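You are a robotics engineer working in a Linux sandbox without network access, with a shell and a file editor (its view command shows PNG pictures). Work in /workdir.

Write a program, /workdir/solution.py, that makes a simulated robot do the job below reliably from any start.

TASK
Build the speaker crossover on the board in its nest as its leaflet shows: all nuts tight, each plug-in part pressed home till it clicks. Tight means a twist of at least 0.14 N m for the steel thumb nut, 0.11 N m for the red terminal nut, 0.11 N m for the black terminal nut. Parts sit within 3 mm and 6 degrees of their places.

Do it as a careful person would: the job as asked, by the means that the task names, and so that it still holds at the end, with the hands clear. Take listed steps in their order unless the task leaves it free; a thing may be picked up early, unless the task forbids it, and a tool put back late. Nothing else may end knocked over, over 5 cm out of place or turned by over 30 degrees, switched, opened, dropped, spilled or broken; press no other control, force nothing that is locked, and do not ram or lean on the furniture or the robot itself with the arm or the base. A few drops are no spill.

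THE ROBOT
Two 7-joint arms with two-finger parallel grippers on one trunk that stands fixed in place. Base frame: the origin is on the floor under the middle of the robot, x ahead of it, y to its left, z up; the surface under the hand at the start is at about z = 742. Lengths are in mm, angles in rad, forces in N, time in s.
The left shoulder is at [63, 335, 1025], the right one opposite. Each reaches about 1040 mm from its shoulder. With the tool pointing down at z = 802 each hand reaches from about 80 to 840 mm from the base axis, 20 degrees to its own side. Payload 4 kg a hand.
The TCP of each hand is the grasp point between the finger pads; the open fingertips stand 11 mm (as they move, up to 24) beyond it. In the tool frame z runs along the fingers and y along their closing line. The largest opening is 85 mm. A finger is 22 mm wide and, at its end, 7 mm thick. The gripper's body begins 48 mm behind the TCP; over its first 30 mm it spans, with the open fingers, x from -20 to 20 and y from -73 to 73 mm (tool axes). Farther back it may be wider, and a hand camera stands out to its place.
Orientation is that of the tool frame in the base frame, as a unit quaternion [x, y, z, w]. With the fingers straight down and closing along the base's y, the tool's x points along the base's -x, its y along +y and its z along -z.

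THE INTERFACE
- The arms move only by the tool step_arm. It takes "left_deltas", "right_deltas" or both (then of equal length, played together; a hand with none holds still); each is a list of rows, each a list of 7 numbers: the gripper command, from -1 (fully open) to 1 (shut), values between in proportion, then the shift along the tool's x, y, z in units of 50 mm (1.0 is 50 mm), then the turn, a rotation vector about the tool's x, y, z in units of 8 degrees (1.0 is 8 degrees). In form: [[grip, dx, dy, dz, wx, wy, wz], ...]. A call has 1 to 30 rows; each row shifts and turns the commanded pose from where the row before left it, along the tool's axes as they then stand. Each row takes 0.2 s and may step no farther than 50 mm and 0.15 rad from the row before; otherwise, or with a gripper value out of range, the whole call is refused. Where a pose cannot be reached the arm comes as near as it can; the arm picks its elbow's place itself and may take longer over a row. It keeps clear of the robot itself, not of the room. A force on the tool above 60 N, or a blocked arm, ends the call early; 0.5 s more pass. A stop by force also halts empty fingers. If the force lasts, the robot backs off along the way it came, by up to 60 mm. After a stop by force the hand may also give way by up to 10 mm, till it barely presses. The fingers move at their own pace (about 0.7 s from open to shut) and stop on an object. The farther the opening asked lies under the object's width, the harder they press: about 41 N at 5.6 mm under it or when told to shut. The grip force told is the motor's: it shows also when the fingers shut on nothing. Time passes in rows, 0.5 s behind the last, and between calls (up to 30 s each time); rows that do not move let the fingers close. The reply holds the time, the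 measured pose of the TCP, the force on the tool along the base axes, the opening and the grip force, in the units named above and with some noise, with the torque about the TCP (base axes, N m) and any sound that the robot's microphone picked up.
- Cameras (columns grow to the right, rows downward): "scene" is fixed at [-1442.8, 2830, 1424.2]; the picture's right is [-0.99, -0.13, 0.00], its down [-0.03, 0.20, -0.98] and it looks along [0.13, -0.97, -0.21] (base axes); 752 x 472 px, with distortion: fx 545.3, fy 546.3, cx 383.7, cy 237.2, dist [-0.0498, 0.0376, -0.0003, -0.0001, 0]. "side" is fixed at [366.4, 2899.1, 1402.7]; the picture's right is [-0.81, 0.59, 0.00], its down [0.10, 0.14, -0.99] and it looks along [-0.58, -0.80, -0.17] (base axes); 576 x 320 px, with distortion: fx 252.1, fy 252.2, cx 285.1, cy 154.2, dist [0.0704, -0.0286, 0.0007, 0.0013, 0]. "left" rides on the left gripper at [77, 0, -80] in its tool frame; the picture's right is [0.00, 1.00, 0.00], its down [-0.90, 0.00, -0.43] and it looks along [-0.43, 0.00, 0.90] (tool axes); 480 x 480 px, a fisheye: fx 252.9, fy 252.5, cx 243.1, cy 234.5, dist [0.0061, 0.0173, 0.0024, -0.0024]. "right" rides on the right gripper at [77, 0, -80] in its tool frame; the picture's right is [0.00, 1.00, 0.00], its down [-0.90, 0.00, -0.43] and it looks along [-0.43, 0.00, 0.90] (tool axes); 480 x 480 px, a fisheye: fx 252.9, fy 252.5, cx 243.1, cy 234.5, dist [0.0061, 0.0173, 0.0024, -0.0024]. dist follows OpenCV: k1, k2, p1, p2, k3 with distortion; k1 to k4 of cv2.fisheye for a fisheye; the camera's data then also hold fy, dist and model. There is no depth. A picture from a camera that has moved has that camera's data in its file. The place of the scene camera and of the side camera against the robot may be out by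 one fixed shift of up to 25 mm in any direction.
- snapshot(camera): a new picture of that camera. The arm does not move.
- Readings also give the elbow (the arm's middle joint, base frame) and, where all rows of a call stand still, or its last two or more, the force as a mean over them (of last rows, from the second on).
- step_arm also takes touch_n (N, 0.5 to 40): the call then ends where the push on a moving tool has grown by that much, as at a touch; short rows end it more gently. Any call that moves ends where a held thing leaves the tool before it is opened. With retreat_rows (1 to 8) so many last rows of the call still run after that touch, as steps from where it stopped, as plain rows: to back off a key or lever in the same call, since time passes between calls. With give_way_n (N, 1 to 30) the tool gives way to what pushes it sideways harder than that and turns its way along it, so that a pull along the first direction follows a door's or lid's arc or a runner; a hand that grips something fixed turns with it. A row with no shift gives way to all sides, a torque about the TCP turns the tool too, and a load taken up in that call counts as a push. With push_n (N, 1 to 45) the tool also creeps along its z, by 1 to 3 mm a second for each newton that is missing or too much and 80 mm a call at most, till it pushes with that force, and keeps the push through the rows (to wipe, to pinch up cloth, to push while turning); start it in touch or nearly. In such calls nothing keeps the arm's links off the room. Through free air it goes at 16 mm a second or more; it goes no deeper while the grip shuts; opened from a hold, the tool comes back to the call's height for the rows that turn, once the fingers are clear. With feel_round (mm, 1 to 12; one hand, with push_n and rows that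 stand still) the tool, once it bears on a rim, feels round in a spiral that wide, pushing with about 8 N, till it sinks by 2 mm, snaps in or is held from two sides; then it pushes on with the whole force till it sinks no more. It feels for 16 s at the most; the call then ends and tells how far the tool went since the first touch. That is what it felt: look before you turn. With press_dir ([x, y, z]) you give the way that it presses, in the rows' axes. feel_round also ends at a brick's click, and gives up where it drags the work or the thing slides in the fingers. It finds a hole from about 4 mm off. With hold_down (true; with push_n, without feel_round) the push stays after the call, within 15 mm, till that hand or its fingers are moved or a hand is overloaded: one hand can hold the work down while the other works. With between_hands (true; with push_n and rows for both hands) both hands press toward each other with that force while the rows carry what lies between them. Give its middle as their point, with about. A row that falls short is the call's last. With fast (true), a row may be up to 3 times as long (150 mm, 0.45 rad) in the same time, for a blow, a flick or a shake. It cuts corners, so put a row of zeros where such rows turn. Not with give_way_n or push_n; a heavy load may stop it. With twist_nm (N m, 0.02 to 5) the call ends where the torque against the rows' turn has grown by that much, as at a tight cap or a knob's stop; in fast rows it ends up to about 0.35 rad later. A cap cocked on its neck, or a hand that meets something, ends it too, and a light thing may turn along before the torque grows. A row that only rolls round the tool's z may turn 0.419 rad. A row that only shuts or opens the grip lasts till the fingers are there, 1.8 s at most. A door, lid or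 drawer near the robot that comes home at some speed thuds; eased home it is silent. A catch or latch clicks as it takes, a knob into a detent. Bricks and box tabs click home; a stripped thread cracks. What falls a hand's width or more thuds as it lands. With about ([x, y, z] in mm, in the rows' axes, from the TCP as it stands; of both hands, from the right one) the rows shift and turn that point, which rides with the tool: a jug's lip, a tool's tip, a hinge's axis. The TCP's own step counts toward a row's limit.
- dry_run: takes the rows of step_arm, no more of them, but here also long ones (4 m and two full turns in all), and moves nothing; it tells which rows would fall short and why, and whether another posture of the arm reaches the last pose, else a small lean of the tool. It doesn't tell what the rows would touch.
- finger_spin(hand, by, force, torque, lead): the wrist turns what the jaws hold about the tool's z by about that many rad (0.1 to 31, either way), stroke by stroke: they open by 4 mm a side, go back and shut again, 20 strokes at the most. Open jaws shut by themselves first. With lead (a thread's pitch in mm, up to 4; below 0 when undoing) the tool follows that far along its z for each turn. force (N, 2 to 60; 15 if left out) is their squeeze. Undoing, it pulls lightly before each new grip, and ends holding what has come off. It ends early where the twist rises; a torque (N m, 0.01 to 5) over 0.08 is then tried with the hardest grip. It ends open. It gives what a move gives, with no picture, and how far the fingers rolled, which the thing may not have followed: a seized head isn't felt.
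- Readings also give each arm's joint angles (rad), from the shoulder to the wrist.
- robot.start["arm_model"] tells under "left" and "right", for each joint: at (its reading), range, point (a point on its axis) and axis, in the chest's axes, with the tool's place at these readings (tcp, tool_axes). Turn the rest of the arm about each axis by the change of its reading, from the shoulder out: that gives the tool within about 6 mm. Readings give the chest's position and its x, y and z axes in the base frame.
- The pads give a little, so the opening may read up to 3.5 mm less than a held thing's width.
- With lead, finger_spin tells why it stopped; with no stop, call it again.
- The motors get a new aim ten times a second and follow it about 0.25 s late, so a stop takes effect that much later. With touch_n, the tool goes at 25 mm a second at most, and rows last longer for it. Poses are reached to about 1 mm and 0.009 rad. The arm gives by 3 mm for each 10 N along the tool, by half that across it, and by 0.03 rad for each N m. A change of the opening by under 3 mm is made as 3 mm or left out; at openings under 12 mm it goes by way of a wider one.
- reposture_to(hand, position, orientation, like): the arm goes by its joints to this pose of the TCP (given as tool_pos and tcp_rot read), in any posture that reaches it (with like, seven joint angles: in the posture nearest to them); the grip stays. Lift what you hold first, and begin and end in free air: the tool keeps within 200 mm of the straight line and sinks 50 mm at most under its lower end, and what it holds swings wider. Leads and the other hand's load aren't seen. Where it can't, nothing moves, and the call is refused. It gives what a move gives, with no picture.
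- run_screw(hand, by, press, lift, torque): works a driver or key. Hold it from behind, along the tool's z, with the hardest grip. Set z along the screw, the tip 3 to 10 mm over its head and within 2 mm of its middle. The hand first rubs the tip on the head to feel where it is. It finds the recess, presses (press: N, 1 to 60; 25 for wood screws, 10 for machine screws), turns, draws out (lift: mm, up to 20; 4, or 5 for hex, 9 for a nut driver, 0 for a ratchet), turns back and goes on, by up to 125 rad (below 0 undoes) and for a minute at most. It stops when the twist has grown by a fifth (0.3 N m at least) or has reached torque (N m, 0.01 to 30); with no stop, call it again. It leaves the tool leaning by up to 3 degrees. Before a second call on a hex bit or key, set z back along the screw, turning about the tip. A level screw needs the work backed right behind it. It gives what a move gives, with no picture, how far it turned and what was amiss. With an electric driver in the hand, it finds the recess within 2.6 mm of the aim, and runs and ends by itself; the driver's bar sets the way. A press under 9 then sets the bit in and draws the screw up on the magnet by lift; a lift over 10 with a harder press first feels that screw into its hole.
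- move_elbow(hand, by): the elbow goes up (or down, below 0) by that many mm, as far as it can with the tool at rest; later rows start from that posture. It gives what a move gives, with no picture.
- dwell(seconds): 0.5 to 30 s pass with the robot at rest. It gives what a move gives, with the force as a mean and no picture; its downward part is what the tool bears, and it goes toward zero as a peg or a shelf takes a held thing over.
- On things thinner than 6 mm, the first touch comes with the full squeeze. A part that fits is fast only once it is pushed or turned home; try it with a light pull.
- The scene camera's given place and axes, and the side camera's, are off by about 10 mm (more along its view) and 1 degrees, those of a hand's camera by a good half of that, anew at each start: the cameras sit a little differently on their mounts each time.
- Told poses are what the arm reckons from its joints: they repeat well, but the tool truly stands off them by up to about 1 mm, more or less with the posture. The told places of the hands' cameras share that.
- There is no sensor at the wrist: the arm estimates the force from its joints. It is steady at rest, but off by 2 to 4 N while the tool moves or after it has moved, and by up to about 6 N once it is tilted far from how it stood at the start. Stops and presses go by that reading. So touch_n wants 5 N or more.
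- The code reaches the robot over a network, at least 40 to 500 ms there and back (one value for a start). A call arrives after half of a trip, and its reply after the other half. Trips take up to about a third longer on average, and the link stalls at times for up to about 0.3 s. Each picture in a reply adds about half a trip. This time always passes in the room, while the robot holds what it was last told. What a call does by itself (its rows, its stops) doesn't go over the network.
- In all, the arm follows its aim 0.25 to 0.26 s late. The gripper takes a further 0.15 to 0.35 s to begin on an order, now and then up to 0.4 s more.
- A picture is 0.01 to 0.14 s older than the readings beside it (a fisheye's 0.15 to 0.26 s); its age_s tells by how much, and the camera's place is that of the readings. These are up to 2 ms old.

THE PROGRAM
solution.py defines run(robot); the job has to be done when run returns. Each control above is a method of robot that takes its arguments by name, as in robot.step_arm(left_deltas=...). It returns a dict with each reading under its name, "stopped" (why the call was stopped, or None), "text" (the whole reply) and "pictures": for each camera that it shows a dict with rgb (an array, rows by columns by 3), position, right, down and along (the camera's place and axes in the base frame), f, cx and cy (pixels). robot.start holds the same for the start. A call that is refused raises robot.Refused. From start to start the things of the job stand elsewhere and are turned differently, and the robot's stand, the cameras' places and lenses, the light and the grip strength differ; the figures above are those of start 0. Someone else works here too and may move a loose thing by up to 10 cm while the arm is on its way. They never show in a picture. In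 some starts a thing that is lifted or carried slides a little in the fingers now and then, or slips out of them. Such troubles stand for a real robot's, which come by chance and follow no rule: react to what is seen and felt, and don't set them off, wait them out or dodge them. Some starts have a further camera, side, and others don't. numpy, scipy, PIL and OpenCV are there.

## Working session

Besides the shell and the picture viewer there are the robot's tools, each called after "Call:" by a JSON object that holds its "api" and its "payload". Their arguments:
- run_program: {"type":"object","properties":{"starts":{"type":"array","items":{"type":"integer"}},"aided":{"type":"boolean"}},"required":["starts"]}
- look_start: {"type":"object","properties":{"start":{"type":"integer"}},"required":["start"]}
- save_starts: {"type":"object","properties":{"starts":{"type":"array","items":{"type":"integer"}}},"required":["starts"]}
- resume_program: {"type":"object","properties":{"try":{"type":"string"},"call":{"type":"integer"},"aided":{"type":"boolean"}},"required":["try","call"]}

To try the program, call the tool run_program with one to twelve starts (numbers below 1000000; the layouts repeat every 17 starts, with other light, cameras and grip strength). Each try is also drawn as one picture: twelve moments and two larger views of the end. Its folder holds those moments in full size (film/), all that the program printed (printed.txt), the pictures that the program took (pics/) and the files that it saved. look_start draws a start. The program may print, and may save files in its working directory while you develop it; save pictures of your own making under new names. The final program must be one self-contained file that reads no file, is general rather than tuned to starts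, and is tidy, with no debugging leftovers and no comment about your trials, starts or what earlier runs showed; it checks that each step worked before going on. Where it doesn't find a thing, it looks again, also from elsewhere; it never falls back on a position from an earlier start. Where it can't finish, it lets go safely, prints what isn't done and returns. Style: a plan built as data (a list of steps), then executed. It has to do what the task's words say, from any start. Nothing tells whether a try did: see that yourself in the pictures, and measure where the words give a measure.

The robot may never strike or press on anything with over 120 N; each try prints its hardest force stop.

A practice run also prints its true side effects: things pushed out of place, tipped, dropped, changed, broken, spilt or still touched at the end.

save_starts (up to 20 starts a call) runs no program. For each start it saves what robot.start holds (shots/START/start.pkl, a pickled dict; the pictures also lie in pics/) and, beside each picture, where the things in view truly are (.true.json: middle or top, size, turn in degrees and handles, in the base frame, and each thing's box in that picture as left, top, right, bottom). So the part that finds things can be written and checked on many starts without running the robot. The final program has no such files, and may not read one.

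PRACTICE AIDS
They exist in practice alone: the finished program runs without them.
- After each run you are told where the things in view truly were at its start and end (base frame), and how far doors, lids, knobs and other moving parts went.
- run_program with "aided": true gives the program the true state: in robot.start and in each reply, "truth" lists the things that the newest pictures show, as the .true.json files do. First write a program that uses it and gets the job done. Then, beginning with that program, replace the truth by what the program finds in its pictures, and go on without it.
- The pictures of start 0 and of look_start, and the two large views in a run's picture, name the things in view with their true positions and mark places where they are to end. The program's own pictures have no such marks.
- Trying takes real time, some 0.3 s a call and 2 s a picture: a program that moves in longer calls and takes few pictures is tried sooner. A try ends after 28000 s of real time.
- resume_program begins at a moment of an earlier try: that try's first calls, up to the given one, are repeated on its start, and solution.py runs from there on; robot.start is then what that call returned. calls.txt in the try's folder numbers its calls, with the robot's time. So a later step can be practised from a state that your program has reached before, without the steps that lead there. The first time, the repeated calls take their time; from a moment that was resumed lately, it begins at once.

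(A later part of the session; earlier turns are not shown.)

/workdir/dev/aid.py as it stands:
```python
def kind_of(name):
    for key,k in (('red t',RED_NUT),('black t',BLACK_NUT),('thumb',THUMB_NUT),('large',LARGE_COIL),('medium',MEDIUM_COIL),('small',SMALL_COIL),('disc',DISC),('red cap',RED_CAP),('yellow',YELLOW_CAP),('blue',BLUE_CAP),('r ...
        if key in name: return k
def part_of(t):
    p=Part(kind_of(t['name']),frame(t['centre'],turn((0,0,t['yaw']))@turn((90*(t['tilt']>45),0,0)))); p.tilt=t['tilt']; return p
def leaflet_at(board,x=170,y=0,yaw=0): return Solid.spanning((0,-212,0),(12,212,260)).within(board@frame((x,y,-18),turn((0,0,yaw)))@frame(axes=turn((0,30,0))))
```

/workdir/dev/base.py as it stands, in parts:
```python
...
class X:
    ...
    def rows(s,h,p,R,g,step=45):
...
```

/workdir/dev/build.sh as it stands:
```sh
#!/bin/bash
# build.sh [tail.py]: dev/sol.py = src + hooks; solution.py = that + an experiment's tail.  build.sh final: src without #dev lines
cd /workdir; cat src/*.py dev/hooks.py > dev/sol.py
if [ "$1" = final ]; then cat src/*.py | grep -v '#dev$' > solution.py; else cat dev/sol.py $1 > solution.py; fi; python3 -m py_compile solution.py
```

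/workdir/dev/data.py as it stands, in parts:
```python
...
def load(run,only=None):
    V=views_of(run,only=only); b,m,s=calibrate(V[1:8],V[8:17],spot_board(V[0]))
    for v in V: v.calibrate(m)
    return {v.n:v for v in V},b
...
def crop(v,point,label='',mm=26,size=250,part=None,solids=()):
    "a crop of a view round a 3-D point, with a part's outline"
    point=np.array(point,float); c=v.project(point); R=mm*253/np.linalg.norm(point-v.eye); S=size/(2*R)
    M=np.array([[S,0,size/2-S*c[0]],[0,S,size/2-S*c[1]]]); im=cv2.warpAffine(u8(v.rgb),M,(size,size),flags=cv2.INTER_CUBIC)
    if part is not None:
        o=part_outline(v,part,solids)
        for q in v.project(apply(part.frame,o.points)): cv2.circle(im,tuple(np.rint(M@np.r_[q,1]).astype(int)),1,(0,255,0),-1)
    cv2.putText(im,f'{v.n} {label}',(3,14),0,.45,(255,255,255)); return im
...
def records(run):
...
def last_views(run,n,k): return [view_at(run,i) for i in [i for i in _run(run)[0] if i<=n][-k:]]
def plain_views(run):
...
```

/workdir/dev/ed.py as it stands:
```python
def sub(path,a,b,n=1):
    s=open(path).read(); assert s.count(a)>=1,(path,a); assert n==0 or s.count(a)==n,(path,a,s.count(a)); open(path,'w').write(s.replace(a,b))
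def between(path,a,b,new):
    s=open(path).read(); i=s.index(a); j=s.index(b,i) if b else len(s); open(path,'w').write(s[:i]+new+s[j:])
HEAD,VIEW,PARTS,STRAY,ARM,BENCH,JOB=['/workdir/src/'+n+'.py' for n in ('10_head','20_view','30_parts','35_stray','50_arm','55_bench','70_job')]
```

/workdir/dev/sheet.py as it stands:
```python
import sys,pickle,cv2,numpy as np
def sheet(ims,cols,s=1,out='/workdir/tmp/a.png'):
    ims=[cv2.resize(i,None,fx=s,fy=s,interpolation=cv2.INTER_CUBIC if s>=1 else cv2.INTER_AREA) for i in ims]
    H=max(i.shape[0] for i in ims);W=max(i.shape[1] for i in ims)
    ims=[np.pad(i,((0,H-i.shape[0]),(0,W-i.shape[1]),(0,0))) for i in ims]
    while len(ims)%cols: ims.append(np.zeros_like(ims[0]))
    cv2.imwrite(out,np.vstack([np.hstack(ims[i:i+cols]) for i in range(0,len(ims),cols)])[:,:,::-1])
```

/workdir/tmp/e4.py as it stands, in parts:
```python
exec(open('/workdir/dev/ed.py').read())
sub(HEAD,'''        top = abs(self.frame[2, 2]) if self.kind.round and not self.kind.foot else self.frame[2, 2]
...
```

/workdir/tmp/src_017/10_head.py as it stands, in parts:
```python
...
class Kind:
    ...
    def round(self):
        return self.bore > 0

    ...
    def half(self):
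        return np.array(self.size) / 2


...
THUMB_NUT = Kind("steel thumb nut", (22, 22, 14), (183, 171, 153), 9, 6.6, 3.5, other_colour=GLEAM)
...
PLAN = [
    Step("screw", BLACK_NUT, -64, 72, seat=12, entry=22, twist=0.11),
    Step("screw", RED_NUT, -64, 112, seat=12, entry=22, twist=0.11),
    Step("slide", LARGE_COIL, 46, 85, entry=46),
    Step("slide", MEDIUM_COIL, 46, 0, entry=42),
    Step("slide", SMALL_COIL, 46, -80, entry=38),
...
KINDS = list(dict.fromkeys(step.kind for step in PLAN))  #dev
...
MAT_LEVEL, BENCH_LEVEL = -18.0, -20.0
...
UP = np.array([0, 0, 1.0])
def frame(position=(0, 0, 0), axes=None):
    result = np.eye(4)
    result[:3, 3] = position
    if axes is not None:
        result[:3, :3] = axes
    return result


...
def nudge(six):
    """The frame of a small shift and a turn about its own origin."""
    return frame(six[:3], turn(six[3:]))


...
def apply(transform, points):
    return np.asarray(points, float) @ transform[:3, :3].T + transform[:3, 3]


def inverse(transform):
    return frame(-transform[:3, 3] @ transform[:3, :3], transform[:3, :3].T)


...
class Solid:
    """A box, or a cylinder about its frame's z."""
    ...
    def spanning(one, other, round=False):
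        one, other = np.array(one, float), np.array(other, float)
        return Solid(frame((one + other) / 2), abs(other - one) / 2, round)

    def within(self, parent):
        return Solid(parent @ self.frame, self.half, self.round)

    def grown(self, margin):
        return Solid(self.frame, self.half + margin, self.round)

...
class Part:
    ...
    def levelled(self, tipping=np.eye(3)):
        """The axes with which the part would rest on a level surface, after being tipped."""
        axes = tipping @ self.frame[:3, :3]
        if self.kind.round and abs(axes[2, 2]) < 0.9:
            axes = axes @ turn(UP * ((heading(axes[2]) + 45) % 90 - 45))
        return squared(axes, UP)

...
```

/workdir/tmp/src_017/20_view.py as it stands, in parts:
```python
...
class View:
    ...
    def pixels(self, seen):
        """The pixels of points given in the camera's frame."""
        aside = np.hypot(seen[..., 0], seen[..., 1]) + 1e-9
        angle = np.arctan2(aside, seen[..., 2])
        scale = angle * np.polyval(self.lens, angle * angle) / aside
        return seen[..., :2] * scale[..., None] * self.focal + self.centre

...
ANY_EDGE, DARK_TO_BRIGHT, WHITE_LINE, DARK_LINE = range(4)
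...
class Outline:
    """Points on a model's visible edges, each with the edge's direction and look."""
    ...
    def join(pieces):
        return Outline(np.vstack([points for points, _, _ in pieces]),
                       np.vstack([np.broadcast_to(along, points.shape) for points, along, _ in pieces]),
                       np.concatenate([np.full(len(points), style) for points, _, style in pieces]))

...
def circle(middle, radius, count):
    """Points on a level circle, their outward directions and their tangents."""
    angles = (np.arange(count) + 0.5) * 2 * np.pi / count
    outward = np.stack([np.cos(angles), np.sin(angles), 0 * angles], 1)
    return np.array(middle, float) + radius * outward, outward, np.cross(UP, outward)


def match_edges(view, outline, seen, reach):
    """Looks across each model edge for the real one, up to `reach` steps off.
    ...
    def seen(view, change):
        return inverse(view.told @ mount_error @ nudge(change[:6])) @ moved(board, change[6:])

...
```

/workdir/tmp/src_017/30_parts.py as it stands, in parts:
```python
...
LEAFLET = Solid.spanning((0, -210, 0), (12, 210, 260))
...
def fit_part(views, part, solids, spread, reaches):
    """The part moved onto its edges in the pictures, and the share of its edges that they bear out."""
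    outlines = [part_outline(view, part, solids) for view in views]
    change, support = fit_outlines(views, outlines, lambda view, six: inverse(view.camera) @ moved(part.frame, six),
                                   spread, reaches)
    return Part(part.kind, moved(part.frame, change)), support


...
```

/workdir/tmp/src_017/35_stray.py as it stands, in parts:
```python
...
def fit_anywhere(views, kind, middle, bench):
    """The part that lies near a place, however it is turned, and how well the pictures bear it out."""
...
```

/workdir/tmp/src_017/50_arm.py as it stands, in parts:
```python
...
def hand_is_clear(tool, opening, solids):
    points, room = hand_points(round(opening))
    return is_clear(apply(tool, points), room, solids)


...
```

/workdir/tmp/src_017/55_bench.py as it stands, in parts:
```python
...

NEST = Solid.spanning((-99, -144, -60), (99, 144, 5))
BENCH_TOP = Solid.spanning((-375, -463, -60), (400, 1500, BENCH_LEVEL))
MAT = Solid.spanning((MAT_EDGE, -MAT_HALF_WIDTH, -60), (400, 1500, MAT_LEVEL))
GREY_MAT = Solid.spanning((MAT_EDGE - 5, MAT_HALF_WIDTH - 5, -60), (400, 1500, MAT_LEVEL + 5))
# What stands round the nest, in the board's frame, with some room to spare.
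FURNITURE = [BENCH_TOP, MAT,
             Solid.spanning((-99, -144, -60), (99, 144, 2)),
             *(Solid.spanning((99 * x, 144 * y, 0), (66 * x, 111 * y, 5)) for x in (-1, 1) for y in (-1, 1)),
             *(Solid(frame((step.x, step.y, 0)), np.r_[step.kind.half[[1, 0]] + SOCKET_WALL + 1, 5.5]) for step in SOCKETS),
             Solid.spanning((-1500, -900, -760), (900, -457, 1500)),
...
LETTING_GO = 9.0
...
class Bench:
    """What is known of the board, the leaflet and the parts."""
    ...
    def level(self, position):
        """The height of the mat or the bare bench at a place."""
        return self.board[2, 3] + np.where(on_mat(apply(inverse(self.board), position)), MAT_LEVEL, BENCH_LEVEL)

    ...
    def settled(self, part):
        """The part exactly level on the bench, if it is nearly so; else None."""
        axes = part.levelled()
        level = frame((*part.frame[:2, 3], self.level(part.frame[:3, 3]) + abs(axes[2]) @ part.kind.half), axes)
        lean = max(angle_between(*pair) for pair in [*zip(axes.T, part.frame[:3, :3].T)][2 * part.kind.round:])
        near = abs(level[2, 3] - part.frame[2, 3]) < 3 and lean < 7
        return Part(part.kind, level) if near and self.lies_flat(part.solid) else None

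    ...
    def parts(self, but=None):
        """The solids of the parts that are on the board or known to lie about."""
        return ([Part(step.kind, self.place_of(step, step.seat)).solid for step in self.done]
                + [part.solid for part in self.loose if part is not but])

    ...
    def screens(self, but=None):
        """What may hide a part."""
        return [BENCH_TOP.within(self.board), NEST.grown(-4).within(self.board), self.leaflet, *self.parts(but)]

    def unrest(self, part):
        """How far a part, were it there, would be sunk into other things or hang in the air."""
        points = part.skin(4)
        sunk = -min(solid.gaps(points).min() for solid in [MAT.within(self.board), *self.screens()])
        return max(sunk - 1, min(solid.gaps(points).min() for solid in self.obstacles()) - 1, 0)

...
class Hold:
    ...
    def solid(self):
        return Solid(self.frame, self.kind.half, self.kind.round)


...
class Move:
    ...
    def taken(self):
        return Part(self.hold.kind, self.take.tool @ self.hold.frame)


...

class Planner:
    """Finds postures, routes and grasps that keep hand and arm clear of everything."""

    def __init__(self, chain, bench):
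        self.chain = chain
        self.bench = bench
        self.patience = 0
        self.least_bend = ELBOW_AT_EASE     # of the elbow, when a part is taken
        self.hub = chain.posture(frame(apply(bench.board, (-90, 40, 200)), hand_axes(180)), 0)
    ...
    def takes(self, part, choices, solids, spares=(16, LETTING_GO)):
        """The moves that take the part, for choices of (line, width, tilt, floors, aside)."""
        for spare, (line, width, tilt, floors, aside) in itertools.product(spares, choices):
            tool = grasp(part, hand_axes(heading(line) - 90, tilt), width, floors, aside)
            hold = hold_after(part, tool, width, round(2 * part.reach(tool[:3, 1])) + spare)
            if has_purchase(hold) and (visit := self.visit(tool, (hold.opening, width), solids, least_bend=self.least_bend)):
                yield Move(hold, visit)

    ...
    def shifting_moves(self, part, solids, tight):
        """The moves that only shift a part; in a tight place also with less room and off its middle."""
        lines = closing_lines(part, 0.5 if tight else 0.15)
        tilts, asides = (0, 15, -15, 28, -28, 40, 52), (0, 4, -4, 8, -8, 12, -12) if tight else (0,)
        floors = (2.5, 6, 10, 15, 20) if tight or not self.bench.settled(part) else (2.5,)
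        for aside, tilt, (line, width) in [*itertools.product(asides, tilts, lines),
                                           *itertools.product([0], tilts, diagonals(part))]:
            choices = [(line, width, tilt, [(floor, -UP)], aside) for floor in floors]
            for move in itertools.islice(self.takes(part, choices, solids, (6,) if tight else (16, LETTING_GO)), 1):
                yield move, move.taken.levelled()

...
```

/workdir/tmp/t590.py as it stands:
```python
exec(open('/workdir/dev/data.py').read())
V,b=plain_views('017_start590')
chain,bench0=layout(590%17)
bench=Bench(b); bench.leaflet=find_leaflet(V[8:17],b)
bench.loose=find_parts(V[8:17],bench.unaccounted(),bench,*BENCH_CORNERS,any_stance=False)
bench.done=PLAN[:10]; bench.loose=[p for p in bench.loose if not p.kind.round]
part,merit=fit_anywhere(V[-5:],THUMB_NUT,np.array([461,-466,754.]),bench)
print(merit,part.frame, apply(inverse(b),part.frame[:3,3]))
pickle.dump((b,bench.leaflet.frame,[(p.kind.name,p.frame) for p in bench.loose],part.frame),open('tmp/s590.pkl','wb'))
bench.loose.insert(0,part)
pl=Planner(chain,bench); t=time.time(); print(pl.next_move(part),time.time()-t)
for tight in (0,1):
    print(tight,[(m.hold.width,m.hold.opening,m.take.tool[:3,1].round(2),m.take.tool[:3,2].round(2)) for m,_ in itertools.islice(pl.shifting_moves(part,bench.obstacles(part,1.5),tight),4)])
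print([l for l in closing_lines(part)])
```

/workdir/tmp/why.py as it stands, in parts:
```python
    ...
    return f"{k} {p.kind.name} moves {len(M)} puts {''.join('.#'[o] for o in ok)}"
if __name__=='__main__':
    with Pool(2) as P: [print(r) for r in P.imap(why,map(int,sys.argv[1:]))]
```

View /workdir/tmp/a.png

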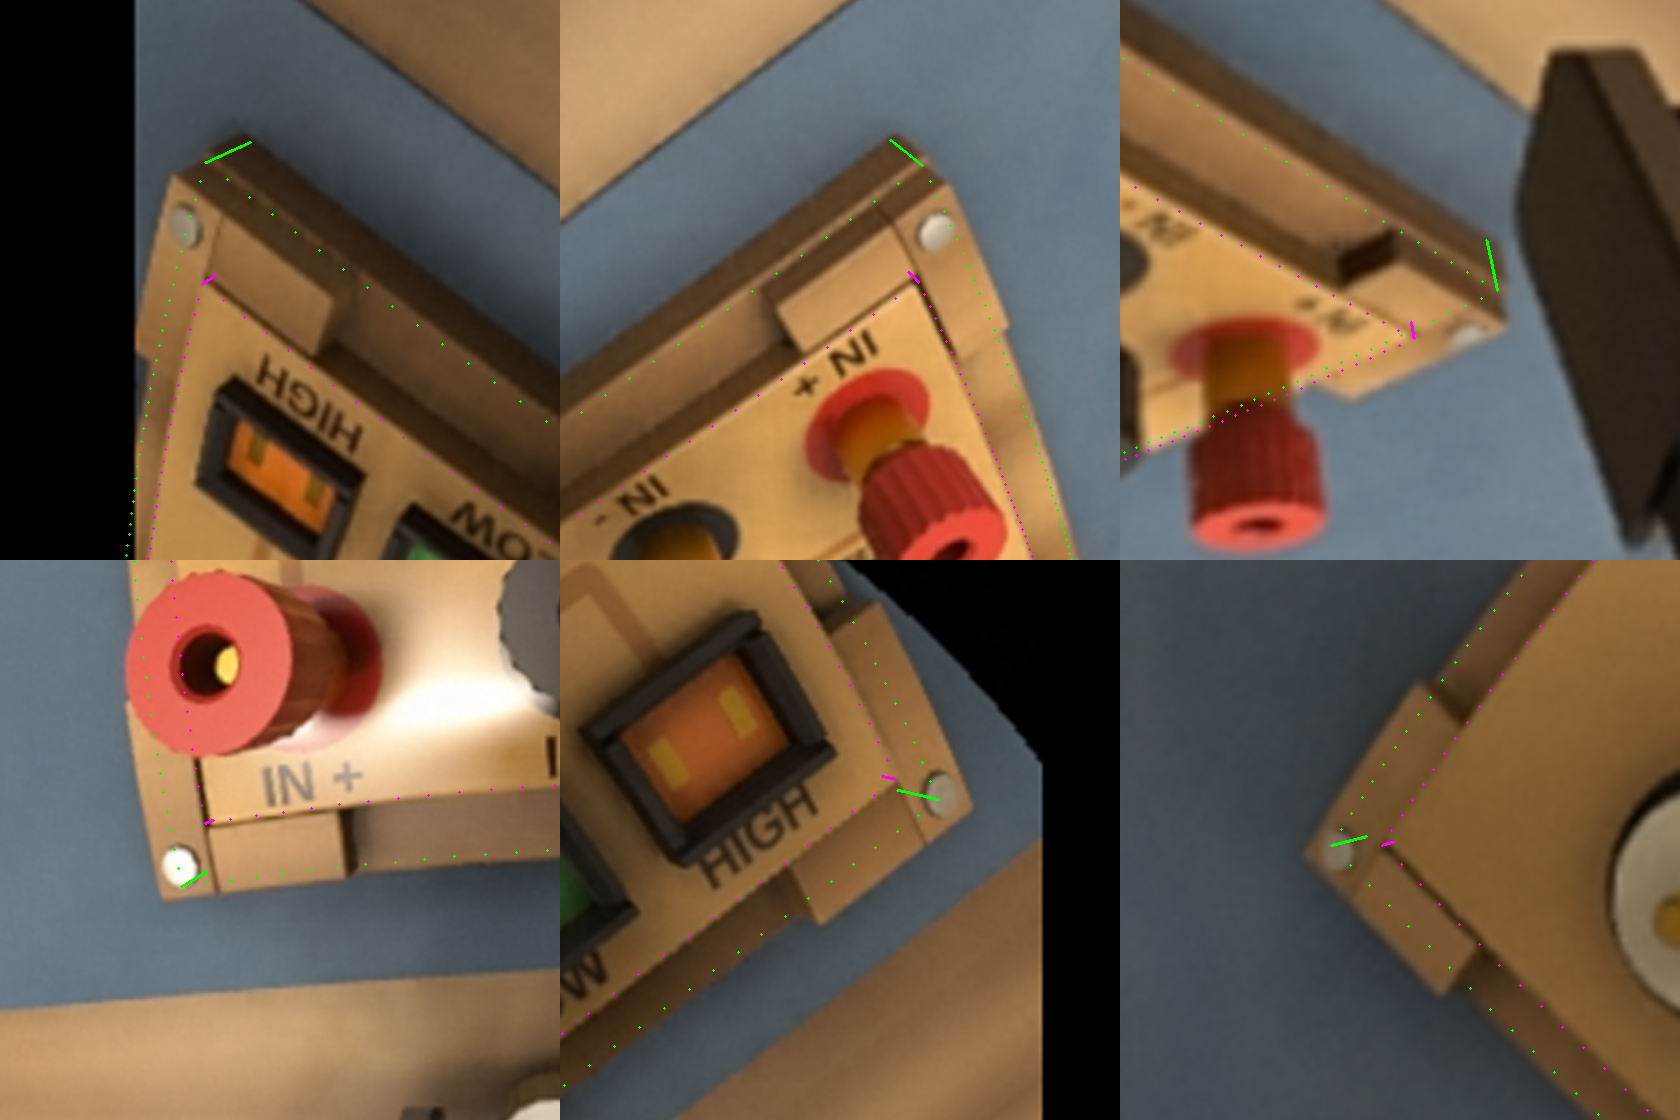

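```bash
cd /workdir && python3 - <<'E'
exec(open('dev/ed.py').read())
sub(BENCH,'''NEST = Solid.spanning((-99, -144, -60), (99, 144, 5))
''','''NEST = Solid.spanning((-99, -144, -60), (99, 144, 5))
NEST_PLATE = Solid.spanning((-96, -141, -60), (96, 141, -8))
BOARD = Solid.spanning((-85, -130, -60), (85, 130, 0))
''')
sub(BENCH,'''FURNITURE = [BENCH_TOP, MAT,
             Solid.spanning((-99, -144, -60), (99, 144, 2)),
             *(Solid.spanning((99 * x, 144 * y, 0), (66 * x, 111 * y, 5)) for x in (-1, 1) for y in (-1, 1)),
''','''FURNITURE = [BENCH_TOP, MAT, NEST_PLATE.grown(2), BOARD.grown(2),
             *(Solid.spanning((98 * x, 143 * y, -20), (62 * x, 107 * y, 4)) for x in (-1, 1) for y in (-1, 1)),
''')
sub(BENCH,'''        return [BENCH_TOP.within(self.board), NEST.grown(-4).within(self.board), self.leaflet, *self.parts(but)]''',
'''        return [*(solid.within(self.board) for solid in (BENCH_TOP, NEST_PLATE, BOARD)), self.leaflet, *self.parts(but)]''')
sub(BENCH,'''class Planner:''','''def can_be_set_level(move):
    """Whether the hand keeps off the bench when it sets the part down level."""
    hold, axes = move.hold, move.taken.levelled()
    tool = frame((BENCH_LEVEL + abs(axes[2]) @ hold.kind.half) * UP, axes) @ inverse(hold.frame)
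    return all(hand_is_clear(tool, opening, [BENCH_TOP]) for opening in (hold.opening, hold.width))


class Planner:''')
sub(BENCH,'''            for move in itertools.islice(self.takes(part, choices, solids, (6,) if tight else (16, LETTING_GO)), 1):
                yield move, move.taken.levelled()''','''            moves = self.takes(part, choices, solids, (6,) if tight else (16, LETTING_GO))
            for move in itertools.islice(filter(can_be_set_level, moves), 1):
                yield move, move.taken.levelled()''')
E
dev/build.sh final; export OMP_NUM_THREADS=1; python3 tmp/t590.py | head -8;  timeout 500 python3 tmp/t_drops.py 0:600
```

```text
0.6447527215147278 [[   0.15    0.85   -0.5   462.45]
 [  -0.99    0.17   -0.02 -465.95]
 [   0.07    0.5     0.87  750.61]
 [   0.      0.      0.      1.  ]] [-106.96   18.48   -9.6 ]
Move(hold=Hold(kind=Kind(name='steel thumb nut', size=(22, 22, 14), colour=(183, 171, 153), grip_depth=9, bore=6.6, foot=3.5, other_colour=(255, 255, 255), label=''), frame=array([[-0.97, -0.  , -0.26, -2.33],
       [ 0.  ,  1.  , -0.  ,  0.  ],
       [ 0.26, -0.  , -0.97, 24.83],
       [ 0.  ,  0.  ,  0.  ,  1.  ]]), width=22, opening=38, hindered=False), take=Visit(tool=array([[   0.96,    0.08,    0.26,  458.29],
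Counter({'free': 1764, 'board': 1197, 'near': 1133, 'floor': 5, 'home': 1})
NONE 1909 L4 s19 white resistor [-34.  55.   9.] z-axis [0.61 0.78 0.16] lean 9 2s
NONE 412 L14 s12 blue capacitor [-47. 100.   7.] z-axis [-0.82  0.58  0.  ] lean 0 3s
600 cases 2 none; mean s 0.6
1909 412
```

```bash
cd /workdir; (OMP_NUM_THREADS=1 python3 tmp/t_drops.py 600:1500 > tmp/drops.txt 2>&1 &) ; cat > tmp/t590b.py <<'E'
exec(open('/workdir/dev/data.py').read())
V,b=plain_views('017_start590')
_,lf,loose,_=pickle.load(open('tmp/s590.pkl','rb')); K={k.name:k for k in KINDS}
bench=Bench(b); bench.leaflet=Solid(lf,LEAFLET.half); bench.loose=[Part(K[k],f) for k,f in loose]; bench.done=PLAN[:10]
part,merit=fit_anywhere(V[-5:],THUMB_NUT,np.array([461,-466,754.]),bench)
for p,m in sorted(fit_anywhere.results,key=lambda r:-r[1])[:20]: print(round(m,2),p)
flip=Part(part.kind,part.frame@nudge((0,0,part.kind.foot,0,180,0)))
for r in ((5,3),(3,2)): flip,s=fit_part(V[-5:],flip,bench.screens()[1:],(3,3,3,8,8,8),r)
print(flip,s,bench.unrest(flip))
cv2.imwrite('tmp/a.png',np.vstack([np.hstack([crop(v,part.frame[:3,3],mm=20,size=330,part=p,solids=bench.screens()[1:]) for v in V[-5:]]) for p in (part,flip)])[:,:,::-1])
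E
python3 tmp/t590b.py
```

```text
0.64 <steel thumb nut [ 462.5 -466.   750.6] top=[-0.5  -0.02  0.87] x=-81 [ 0.65 -0.05  0.  ]>
0.64 <steel thumb nut [ 462.5 -466.   750.5] top=[-0.5  -0.01  0.87] x=-80 [ 0.65 -0.05  0.  ]>
0.64 <steel thumb nut [ 460.8 -466.   753.4] top=[ 0.49  0.01 -0.87] x=102 [0.63 0.04 0.  ]>
0.64 <steel thumb nut [ 462.5 -466.   750.7] top=[-0.51 -0.01  0.86] x=-87 [ 0.65 -0.06  0.  ]>
0.63 <steel thumb nut [ 462.4 -465.9  750.6] top=[-0.49 -0.02  0.87] x=-90 [ 0.65 -0.08  0.  ]>
0.63 <steel thumb nut [ 462.4 -466.   750.8] top=[-0.51 -0.01  0.86] x=-85 [ 0.64 -0.05  0.  ]>
0.63 <steel thumb nut [ 462.3 -465.9  750.6] top=[-0.49 -0.02  0.87] x=-101 [ 0.64 -0.05  0.  ]>
0.63 <steel thumb nut [ 460.8 -466.   753.4] top=[ 0.48  0.   -0.88] x=79 [0.62 0.03 0.  ]>
0.62 <steel thumb nut [ 460.8 -466.   753.4] top=[ 0.49 -0.   -0.87] x=116 [0.62 0.03 0.  ]>
0.62 <steel thumb nut [ 460.8 -466.   753.4] top=[ 0.49  0.   -0.87] x=101 [0.62 0.04 0.  ]>
0.62 <steel thumb nut [ 460.8 -466.   753.4] top=[ 0.49 -0.   -0.87] x=93 [0.62 0.01 0.  ]>
0.62 <steel thumb nut [ 462.3 -465.9  750.7] top=[-0.49 -0.03  0.87] x=-85 [ 0.63 -0.05  0.  ]>
0.62 <steel thumb nut [ 460.8 -466.   753.4] top=[ 0.48  0.01 -0.87] x=65 [0.61 0.01 0.  ]>
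0.61 <steel thumb nut [ 462.3 -465.9  750.7] top=[-0.49 -0.03  0.87] x=-66 [ 0.62 -0.04  0.  ]>
0.61 <steel thumb nut [ 460.8 -466.   753.4] top=[ 0.49  0.   -0.87] x=99 [0.61 0.02 0.  ]>
0.61 <steel thumb nut [ 460.8 -466.   753.4] top=[ 0.49 -0.   -0.87] x=93 [0.61 0.01 0.  ]>
0.61 <steel thumb nut [ 460.8 -466.   753.4] top=[ 0.5  -0.   -0.87] x=99 [0.61 0.02 0.  ]>
0.6 <steel thumb nut [ 460.8 -466.   753.4] top=[ 0.48  0.   -0.87] x=108 [0.6  0.03 0.  ]>
0.6 <steel thumb nut [ 460.9 -466.   753.4] top=[ 0.5  -0.   -0.87] x=111 [0.6  0.03 0.  ]>
0.46 <steel thumb nut [ 462.7 -465.6  752.3] top=[-0.66 -0.15  0.73] x=-79 [0.46 0.02 0.  ]>
<steel thumb nut [ 460.8 -466.   753.4] top=[ 0.49  0.   -0.87] x=124 []> 0.6181818181818182 0
```

View /workdir/tmp/a.png

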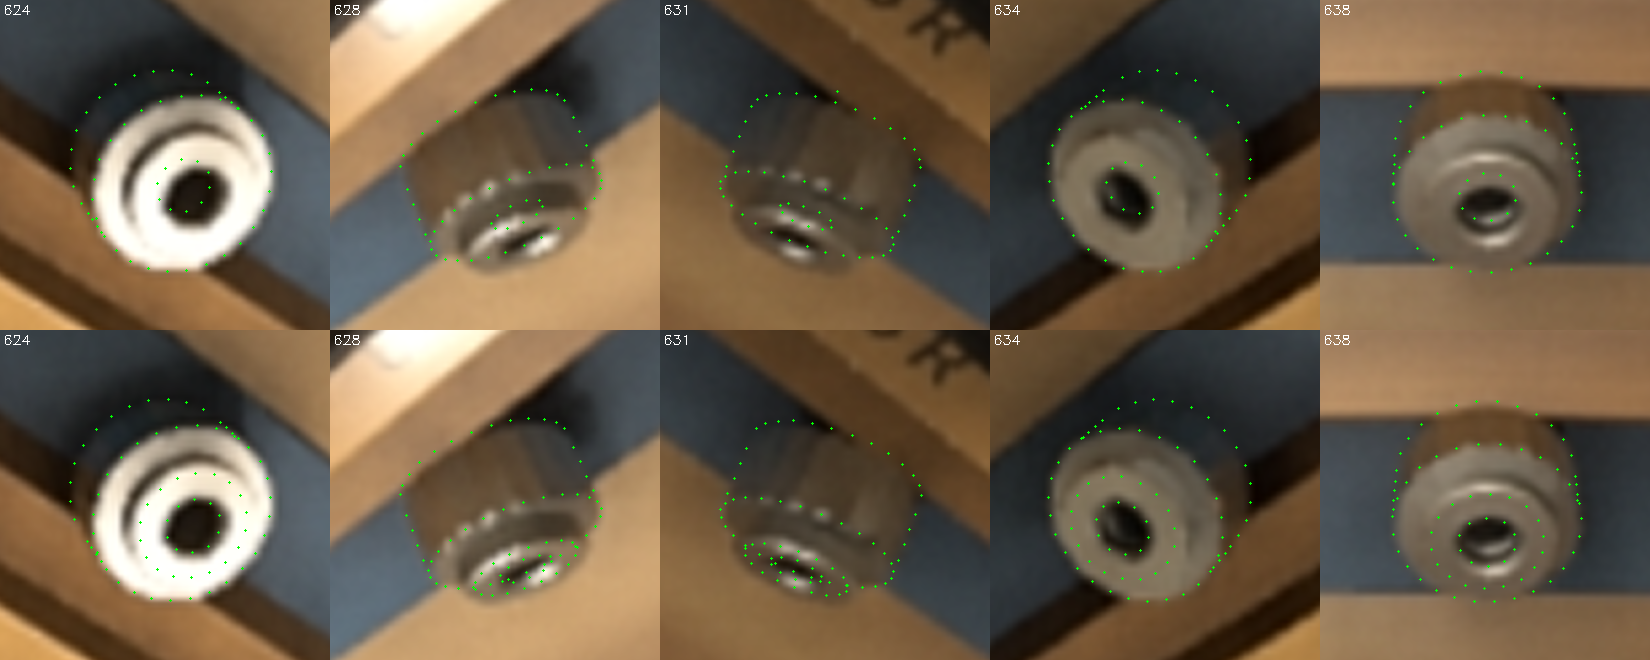

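```bash
cd /workdir && cat > tmp/t_nuts.py <<'E'
import sys;sys.path.insert(0,'/workdir/dev')
from data import *
for run in sorted(os.listdir('/workdir/runs')):
    if run[:3] not in ('013','015','016') or not os.path.exists(f'/workdir/runs/{run}/bench.pkl'): continue
    for n,what,kind,args,bench in records(run):
        if what!='inspected' or not kind.foot: continue
        V=last_views(run,n,5); p,m=fit_anywhere(V,kind,args[0],bench)
        T=[t for v in V for t in v.truth or [] if kind_of(t['name']) is kind and np.linalg.norm(np.array(t['centre'])-p.frame[:3,3])<12]
        if m<0.5 or not T: continue
        other=max([r[1] for r in fit_anywhere.results if r[0].frame[:3,2]@p.frame[:3,2]<0],default=0)
        print(run[-3:],n,kind.name[:9],'top',p.frame[:3,2].round(1),'settled' if bench.settled(p) else 'awry   ',f'merit {m:.2f} other {other:.2f} err {np.linalg.norm(np.array(T[-1]["centre"])-p.frame[:3,3]):.1f} true tilt',part_of(T[-1]).tilt,flush=True)
E
OMP_NUM_THREADS=1 timeout 570 python3 tmp/t_nuts.py; cat tmp/drops.txt
```

```text
534 637 steel thu top [ 0. -0. -1.] settled merit 0.65 other 0.58 err 2.1 true tilt 180
534 729 steel thu top [ 0. -0. -1.] settled merit 0.68 other 0.62 err 2.1 true tilt 180
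534 996 steel thu top [-0.3 -0.   1. ] awry    merit 0.62 other 0.59 err 3.5 true tilt 159
534 1211 steel thu top [ 0.4  0.  -0.9] awry    merit 0.58 other 0.57 err 1.9 true tilt 159
534 1426 steel thu top [ 0.4  0.  -0.9] awry    merit 0.64 other 0.61 err 2.0 true tilt 159
534 1641 steel thu top [ 0.4  0.  -0.9] awry    merit 0.61 other 0.56 err 2.0 true tilt 159
534 1856 steel thu top [-0.3  0.   1. ] awry    merit 0.65 other 0.60 err 3.5 true tilt 159
534 2087 steel thu top [ 0.4  0.  -0.9] awry    merit 0.66 other 0.63 err 2.0 true tilt 159
534 2302 steel thu top [-0.3  0.   0.9] awry    merit 0.64 other 0.64 err 3.6 true tilt 159
535 102 black ter top [ 0.2 -1.  -0. ] settled merit 0.93 other 0.84 err 0.2 true tilt 90
Counter({'free': 1764, 'board': 1197, 'near': 1133, 'floor': 5, 'home': 1})
NONE 3525 L3 s1 red terminal nut [-76.  91.  10.] z-axis [-0.51  0.86  0.  ] lean 0 7s
NONE 3105 L8 s2 large coil [ 76. 524.  10.] z-axis [-0.99  0.15  0.  ] lean 0 8s
ok   1716 L12 s7 clamp disc [ 54. -51.  11.] z-axis [0.16 0.6  0.79] lean 38 25s
NONE 1784 L8 s5 clamp disc [-44.  92.   4.] z-axis [ 0. -0. -1.] lean 0 11s
NONE 2548 L12 s5 clamp disc [ 72. 117.   4.] z-axis [0. 0. 1.] lean 0 9s
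NONE 1265 L1 s1 red terminal nut [-106.   36.   -8.] z-axis [-0.99 -0.12  0.  ] lean 0 4s
NONE 178 L15 s18 white resistor [-43.  76.   6.] z-axis [ 0.26 -0.96 -0.  ] lean 0 3s
NONE 3250 L2 s8 steel thumb nut [120. 456.  -7.] z-axis [-0.98  0.21  0.  ] lean 0 4s
NONE 1190 L8 s17 pink fuse [-52.  93.  10.] z-axis [ 0.9  -0.43 -0.  ] lean 0 5s
900 cases 8 none; mean s 1.1
3525 3105 1784 2548 1265 178 3250 1190
```

```bash
cd /workdir && cat > tmp/t_nuts.py <<'E'
import sys;sys.path.insert(0,'/workdir/dev')
from data import *
from multiprocessing import Pool
def per_run(run):
    out=[]; seen=[]
    for n,what,kind,args,bench in records(run):
        if what!='inspected' or not kind.foot: continue
        V=last_views(run,n,5)
        T=[t for v in V for t in v.truth or [] if kind_of(t['name']) is kind and np.linalg.norm(np.array(t['centre'])-args[0])<20]
        if not T or any(np.linalg.norm(np.subtract(T[-1]['centre'],c))<1 for c in seen[1:]): continue
        seen.append(T[-1]['centre']); p,m=fit_anywhere(V,kind,args[0],bench)
        other=max([r[1] for r in fit_anywhere.results if r[0].frame[:3,2]@p.frame[:3,2]<0],default=0)
        if m>0.5: out.append((run,n,p.frame,T[-1]))
        print(run[-3:],n,kind.name[:9],'top',p.frame[:3,2].round(1),'settled' if bench.settled(p) else 'awry   ',f'merit {m:.2f} other {other:.2f} err {np.linalg.norm(np.array(T[-1]["centre"])-p.frame[:3,3]):.1f} true tilt',part_of(T[-1]).tilt,flush=True)
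    return out
if __name__=='__main__':
    R=[r for r in sorted(os.listdir('/workdir/runs')) if r[:3] in ('013','015','016') and os.path.exists(f'/workdir/runs/{r}/bench.pkl')]
    with Pool(2) as P: pickle.dump(sum(P.map(per_run,R,1),[]),open('/workdir/tmp/nuts.pkl','wb'))
E
export OMP_NUM_THREADS=1 OPENBLAS_NUM_THREADS=1; python3 tmp/t_nuts.py
```

```text
535 102 black ter top [ 0.2 -1.  -0. ] settled merit 0.93 other 0.84 err 0.2 true tilt 90
534 637 steel thu top [ 0. -0. -1.] settled merit 0.65 other 0.58 err 2.1 true tilt 180
534 729 steel thu top [ 0. -0. -1.] settled merit 0.68 other 0.62 err 2.1 true tilt 180
539 101 black ter top [0. 0. 1.] awry    merit 0.89 other 0.57 err 0.5 true tilt 0
534 996 steel thu top [-0.3 -0.   1. ] awry    merit 0.62 other 0.59 err 3.5 true tilt 159
541 519 steel thu top [-0.  0.  1.] settled merit 0.84 other 0.57 err 0.5 true tilt 0
542 101 black ter top [ 0.4 -0.8  0.4] awry    merit 0.93 other 0.75 err 0.9 true tilt 68
543 99 black ter top [0.7 0.7 0. ] settled merit 0.87 other 0.65 err 0.5 true tilt 90
543 142 black ter top [ 0.7  0.7 -0. ] settled merit 0.80 other 0.56 err 0.7 true tilt 90
544 535 steel thu top [-0.  0. -1.] settled merit 0.70 other 0.60 err 1.0 true tilt 180
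543 684 steel thu top [0. 0. 1.] settled merit 0.89 other 0.61 err 0.8 true tilt 0
544 620 steel thu top [ 0. -0.  1.] settled merit 0.77 other 0.44 err 0.7 true tilt 0
544 663 steel thu top [0. 0. 1.] settled merit 0.77 other 0.48 err 0.8 true tilt 0
545 616 steel thu top [-0.  0.  1.] settled merit 0.80 other 0.58 err 0.9 true tilt 0
558 102 black ter top [ 0.  0. -1.] awry    merit 0.81 other 0.65 err 1.8 true tilt 180
545 748 steel thu top [0. 0. 1.] settled merit 0.81 other 0.59 err 0.8 true tilt 0
558 149 black ter top [ 1. -0. -0.] awry    merit 0.81 other 0.76 err 1.2 true tilt 90
545 791 steel thu top [ 0. -0.  1.] settled merit 0.80 other 0.57 err 0.1 true tilt 0
559 93 black ter top [0. 0. 1.] settled merit 0.90 other 0.56 err 1.5 true tilt 0
560 107 black ter top [-0.  0.  1.] awry    merit 0.94 other 0.73 err 0.7 true tilt 0
561 140 red termi top [ 0. -0. -1.] awry    merit 0.75 other 0.62 err 1.5 true tilt 180
560 180 red termi top [-0. -0.  1.] awry    merit 0.98 other 0.73 err 1.0 true tilt 0
562 550 steel thu top [-1.  -0.  -0.1] awry    merit 0.62 other 0.52 err 1.1 true tilt 90
563 172 red termi top [-0.  0.  1.] awry    merit 0.98 other 0.73 err 1.4 true tilt 0
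565 94 black ter top [ 0. -0.  1.] settled merit 0.98 other 0.56 err 0.4 true tilt 0
566 149 red termi top [-0. -0.  1.] awry    merit 0.98 other 0.75 err 1.2 true tilt 0
565 184 red termi top [-0.  0.  1.] awry    merit 0.99 other 0.76 err 0.4 true tilt 0
567 600 steel thu top [0. 0. 1.] awry    merit 0.85 other 0.75 err 0.9 true tilt 0
565 583 steel thu top [0. 0. 1.] awry    merit 0.87 other 0.00 err 0.3 true tilt 0
567 672 steel thu top [ 0. -0.  1.] awry    merit 0.82 other 0.00 err 1.1 true tilt 0
568 104 black ter top [0. 0. 1.] settled merit 0.96 other 0.57 err 0.7 true tilt 0
569 553 steel thu top [ 0. -0.  1.] awry    merit 0.86 other 0.71 err 1.6 true tilt 0
568 215 red termi top [-0.1  1.  -0. ] settled merit 0.88 other 0.79 err 1.5 true tilt 90
568 699 steel thu top [ 0. -0.  1.] awry    merit 0.87 other 0.00 err 0.6 true tilt 0
570 618 steel thu top [0. 0. 1.] awry    merit 0.89 other 0.00 err 0.5 true tilt 0
571 92 black ter top [0. 0. 1.] settled merit 0.95 other 0.56 err 1.3 true tilt 0
571 138 black ter top [-0.  0. -1.] settled merit 0.77 other 0.62 err 0.8 true tilt 180
572 99 black ter top [0. 0. 1.] awry    merit 0.99 other 0.70 err 0.9 true tilt 0
571 205 black ter top [-1.  -0.2 -0. ] settled merit 0.83 other 0.73 err 1.0 true tilt 90
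572 147 black ter top [-0. -0. -1.] settled merit 0.81 other 0.65 err 0.5 true tilt 180
573 125 black ter top [-0. -0. -1.] settled merit 0.77 other 0.67 err 0.7 true tilt 180
574 161 red termi top [0. 0. 1.] settled merit 0.99 other 0.57 err 0.8 true tilt 0
574 478 steel thu top [ 0.8  0.6 -0. ] settled merit 0.74 other 0.57 err 0.7 true tilt 90
574 637 steel thu top [0. 0. 1.] awry    merit 0.86 other 0.72 err 0.9 true tilt 0
575 541 steel thu top [ 0. -0.  1.] settled merit 0.85 other 0.00 err 1.0 true tilt 0
576 99 black ter top [-0. -0.  1.] settled merit 0.94 other 0.56 err 0.6 true tilt 0
577 137 red termi top [-0.  0.  1.] settled merit 0.97 other 0.49 err 0.7 true tilt 0
576 190 red termi top [-1.   0.3 -0. ] settled merit 0.92 other 0.79 err 0.6 true tilt 90
576 683 steel thu top [ 0.  0. -1.] settled merit 0.71 other 0.69 err 1.0 true tilt 180
576 750 steel thu top [-0.  0.  1.] settled merit 0.80 other 0.55 err 0.4 true tilt 0
578 141 red termi top [ 0.  -0.1 -1. ] settled merit 0.76 other 0.67 err 0.8 true tilt 180
578 186 red termi top [-0.4 -0.9 -0. ] settled merit 0.85 other 0.79 err 1.0 true tilt 90
578 251 red termi top [ 0.  0. -1.] settled merit 0.82 other 0.74 err 0.8 true tilt 180
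578 313 red termi top [-0.9 -0.5 -0. ] settled merit 0.88 other 0.75 err 0.2 true tilt 90
```

```bash
cd /workdir && cat > tmp/t_foot.py <<'E'
import sys;sys.path.insert(0,'/workdir/dev')
from data import *
C=pickle.load(open('/workdir/tmp/nuts.pkl','rb')); rows=[]; acc={}
RS=np.arange(2,9.6,.5); HS=np.arange(1.5,6.6,.5)
for run,n,fr,t in C:
    if fr[2,2]>-0.85: continue
    _,_,kind,_,bench=[r for r in records(run) if r[0]==n and r[1]=='inspected'][0]; V=last_views(run,n,5); p=Part(kind,fr)
    S=np.zeros((len(HS),len(RS)))
    for v in V:
        for (i,h),(j,r) in itertools.product(enumerate(HS),enumerate(RS)):
            pts,_,al=circle((kind.foot-kind.half[2]-h)*UP,r,24); o=Outline.join([(pts,al,ANY_EDGE)]); seen=inverse(v.camera)@fr
            a,px,ac=match_edges(v,o,seen,2); S[i,j]+=(abs(((v.pixels(apply(seen,a))-px)*ac).sum(1))<.5).sum()/24/len(V)
    acc.setdefault(kind is THUMB_NUT,[]).append(S)
    if len(rows)<7 and (kind is THUMB_NUT or len(rows)%2): rows.append(np.hstack([crop(v,fr[:3,3],mm=18,size=220,part=p) for v in V]))
print('r   ',RS)
for k,L in acc.items():
    print('steel' if k else 'terminal',len(L))
    for h,r in zip(HS,np.mean(L,0)): print(h,(100*r).astype(int))
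cv2.imwrite('tmp/a.png',np.vstack(rows[:5])[:,:,::-1])
E
python3 tmp/t_foot.py
```

```text
r    [2.  2.5 3.  3.5 4.  4.5 5.  5.5 6.  6.5 7.  7.5 8.  8.5 9.  9.5]
steel 4
1.5 [33 24 17 19 25 25 16 11 19 27 24 16 19 31 20 20]
2.0 [33 24 23 32 30 18  9  7 12 26 35 20 18 28 29 31]
2.5 [15 26 42 44 22  6  5  8 12 13 33 29 22 34 32 23]
3.0 [15 29 52 50 17  2  5  9  5  7 26 35 41 40 21 15]
3.5 [22 26 40 52 18  9  7  1  2  8 21 44 53 34 14 12]
4.0 [21 16 27 47 30 13  3  0  0  7 35 48 38 28 16 13]
4.5 [19 12 21 43 31 13  6  2  3 18 38 39 28 21 19 18]
5.0 [19 20 26 30 23 18  9 10 17 22 26 28 22 17 16 17]
5.5 [22 26 24 23 15 13 19 24 21 18 20 22 16 16 16 13]
6.0 [25 18 19 23 14 17 27 24 19 17 19 18 13 14 16 11]
6.5 [24 17 17 22 24 24 19 19 17 17 19 18 12 12 11 13]
terminal 7
1.5 [14 19 16 13 20 29 38 32 19 16 19 31 24 18 26 37]
2.0 [28 19 14 15 27 27 24 26 26 21 14 22 31 35 33 30]
2.5 [32 22 18 29 34 16  6 15 30 31 15 19 36 37 30 25]
3.0 [23 29 41 40 24  6  2  4 20 42 26 34 37 23 23 28]
3.5 [13 37 57 38 16  4  0  1  9 39 51 42 21 13 19 26]
4.0 [20 31 43 43 20  3  1  0  8 43 54 37 18 11 19 24]
4.5 [25 15 22 43 28  9  1  4 22 46 30 28 22 15 17 21]
5.0 [17 12 16 27 31 17 11 19 29 31 19 19 21 21 20 19]
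5.5 [14 14 13 20 22 27 30 25 20 24 13 17 16 18 25 22]
6.0 [12 11 13 21 25 32 32 23 20 22 12 17 13 13 23 26]
6.5 [13  9 13 31 33 25 21 21 23 24 13 14 10 11 20 21]
```

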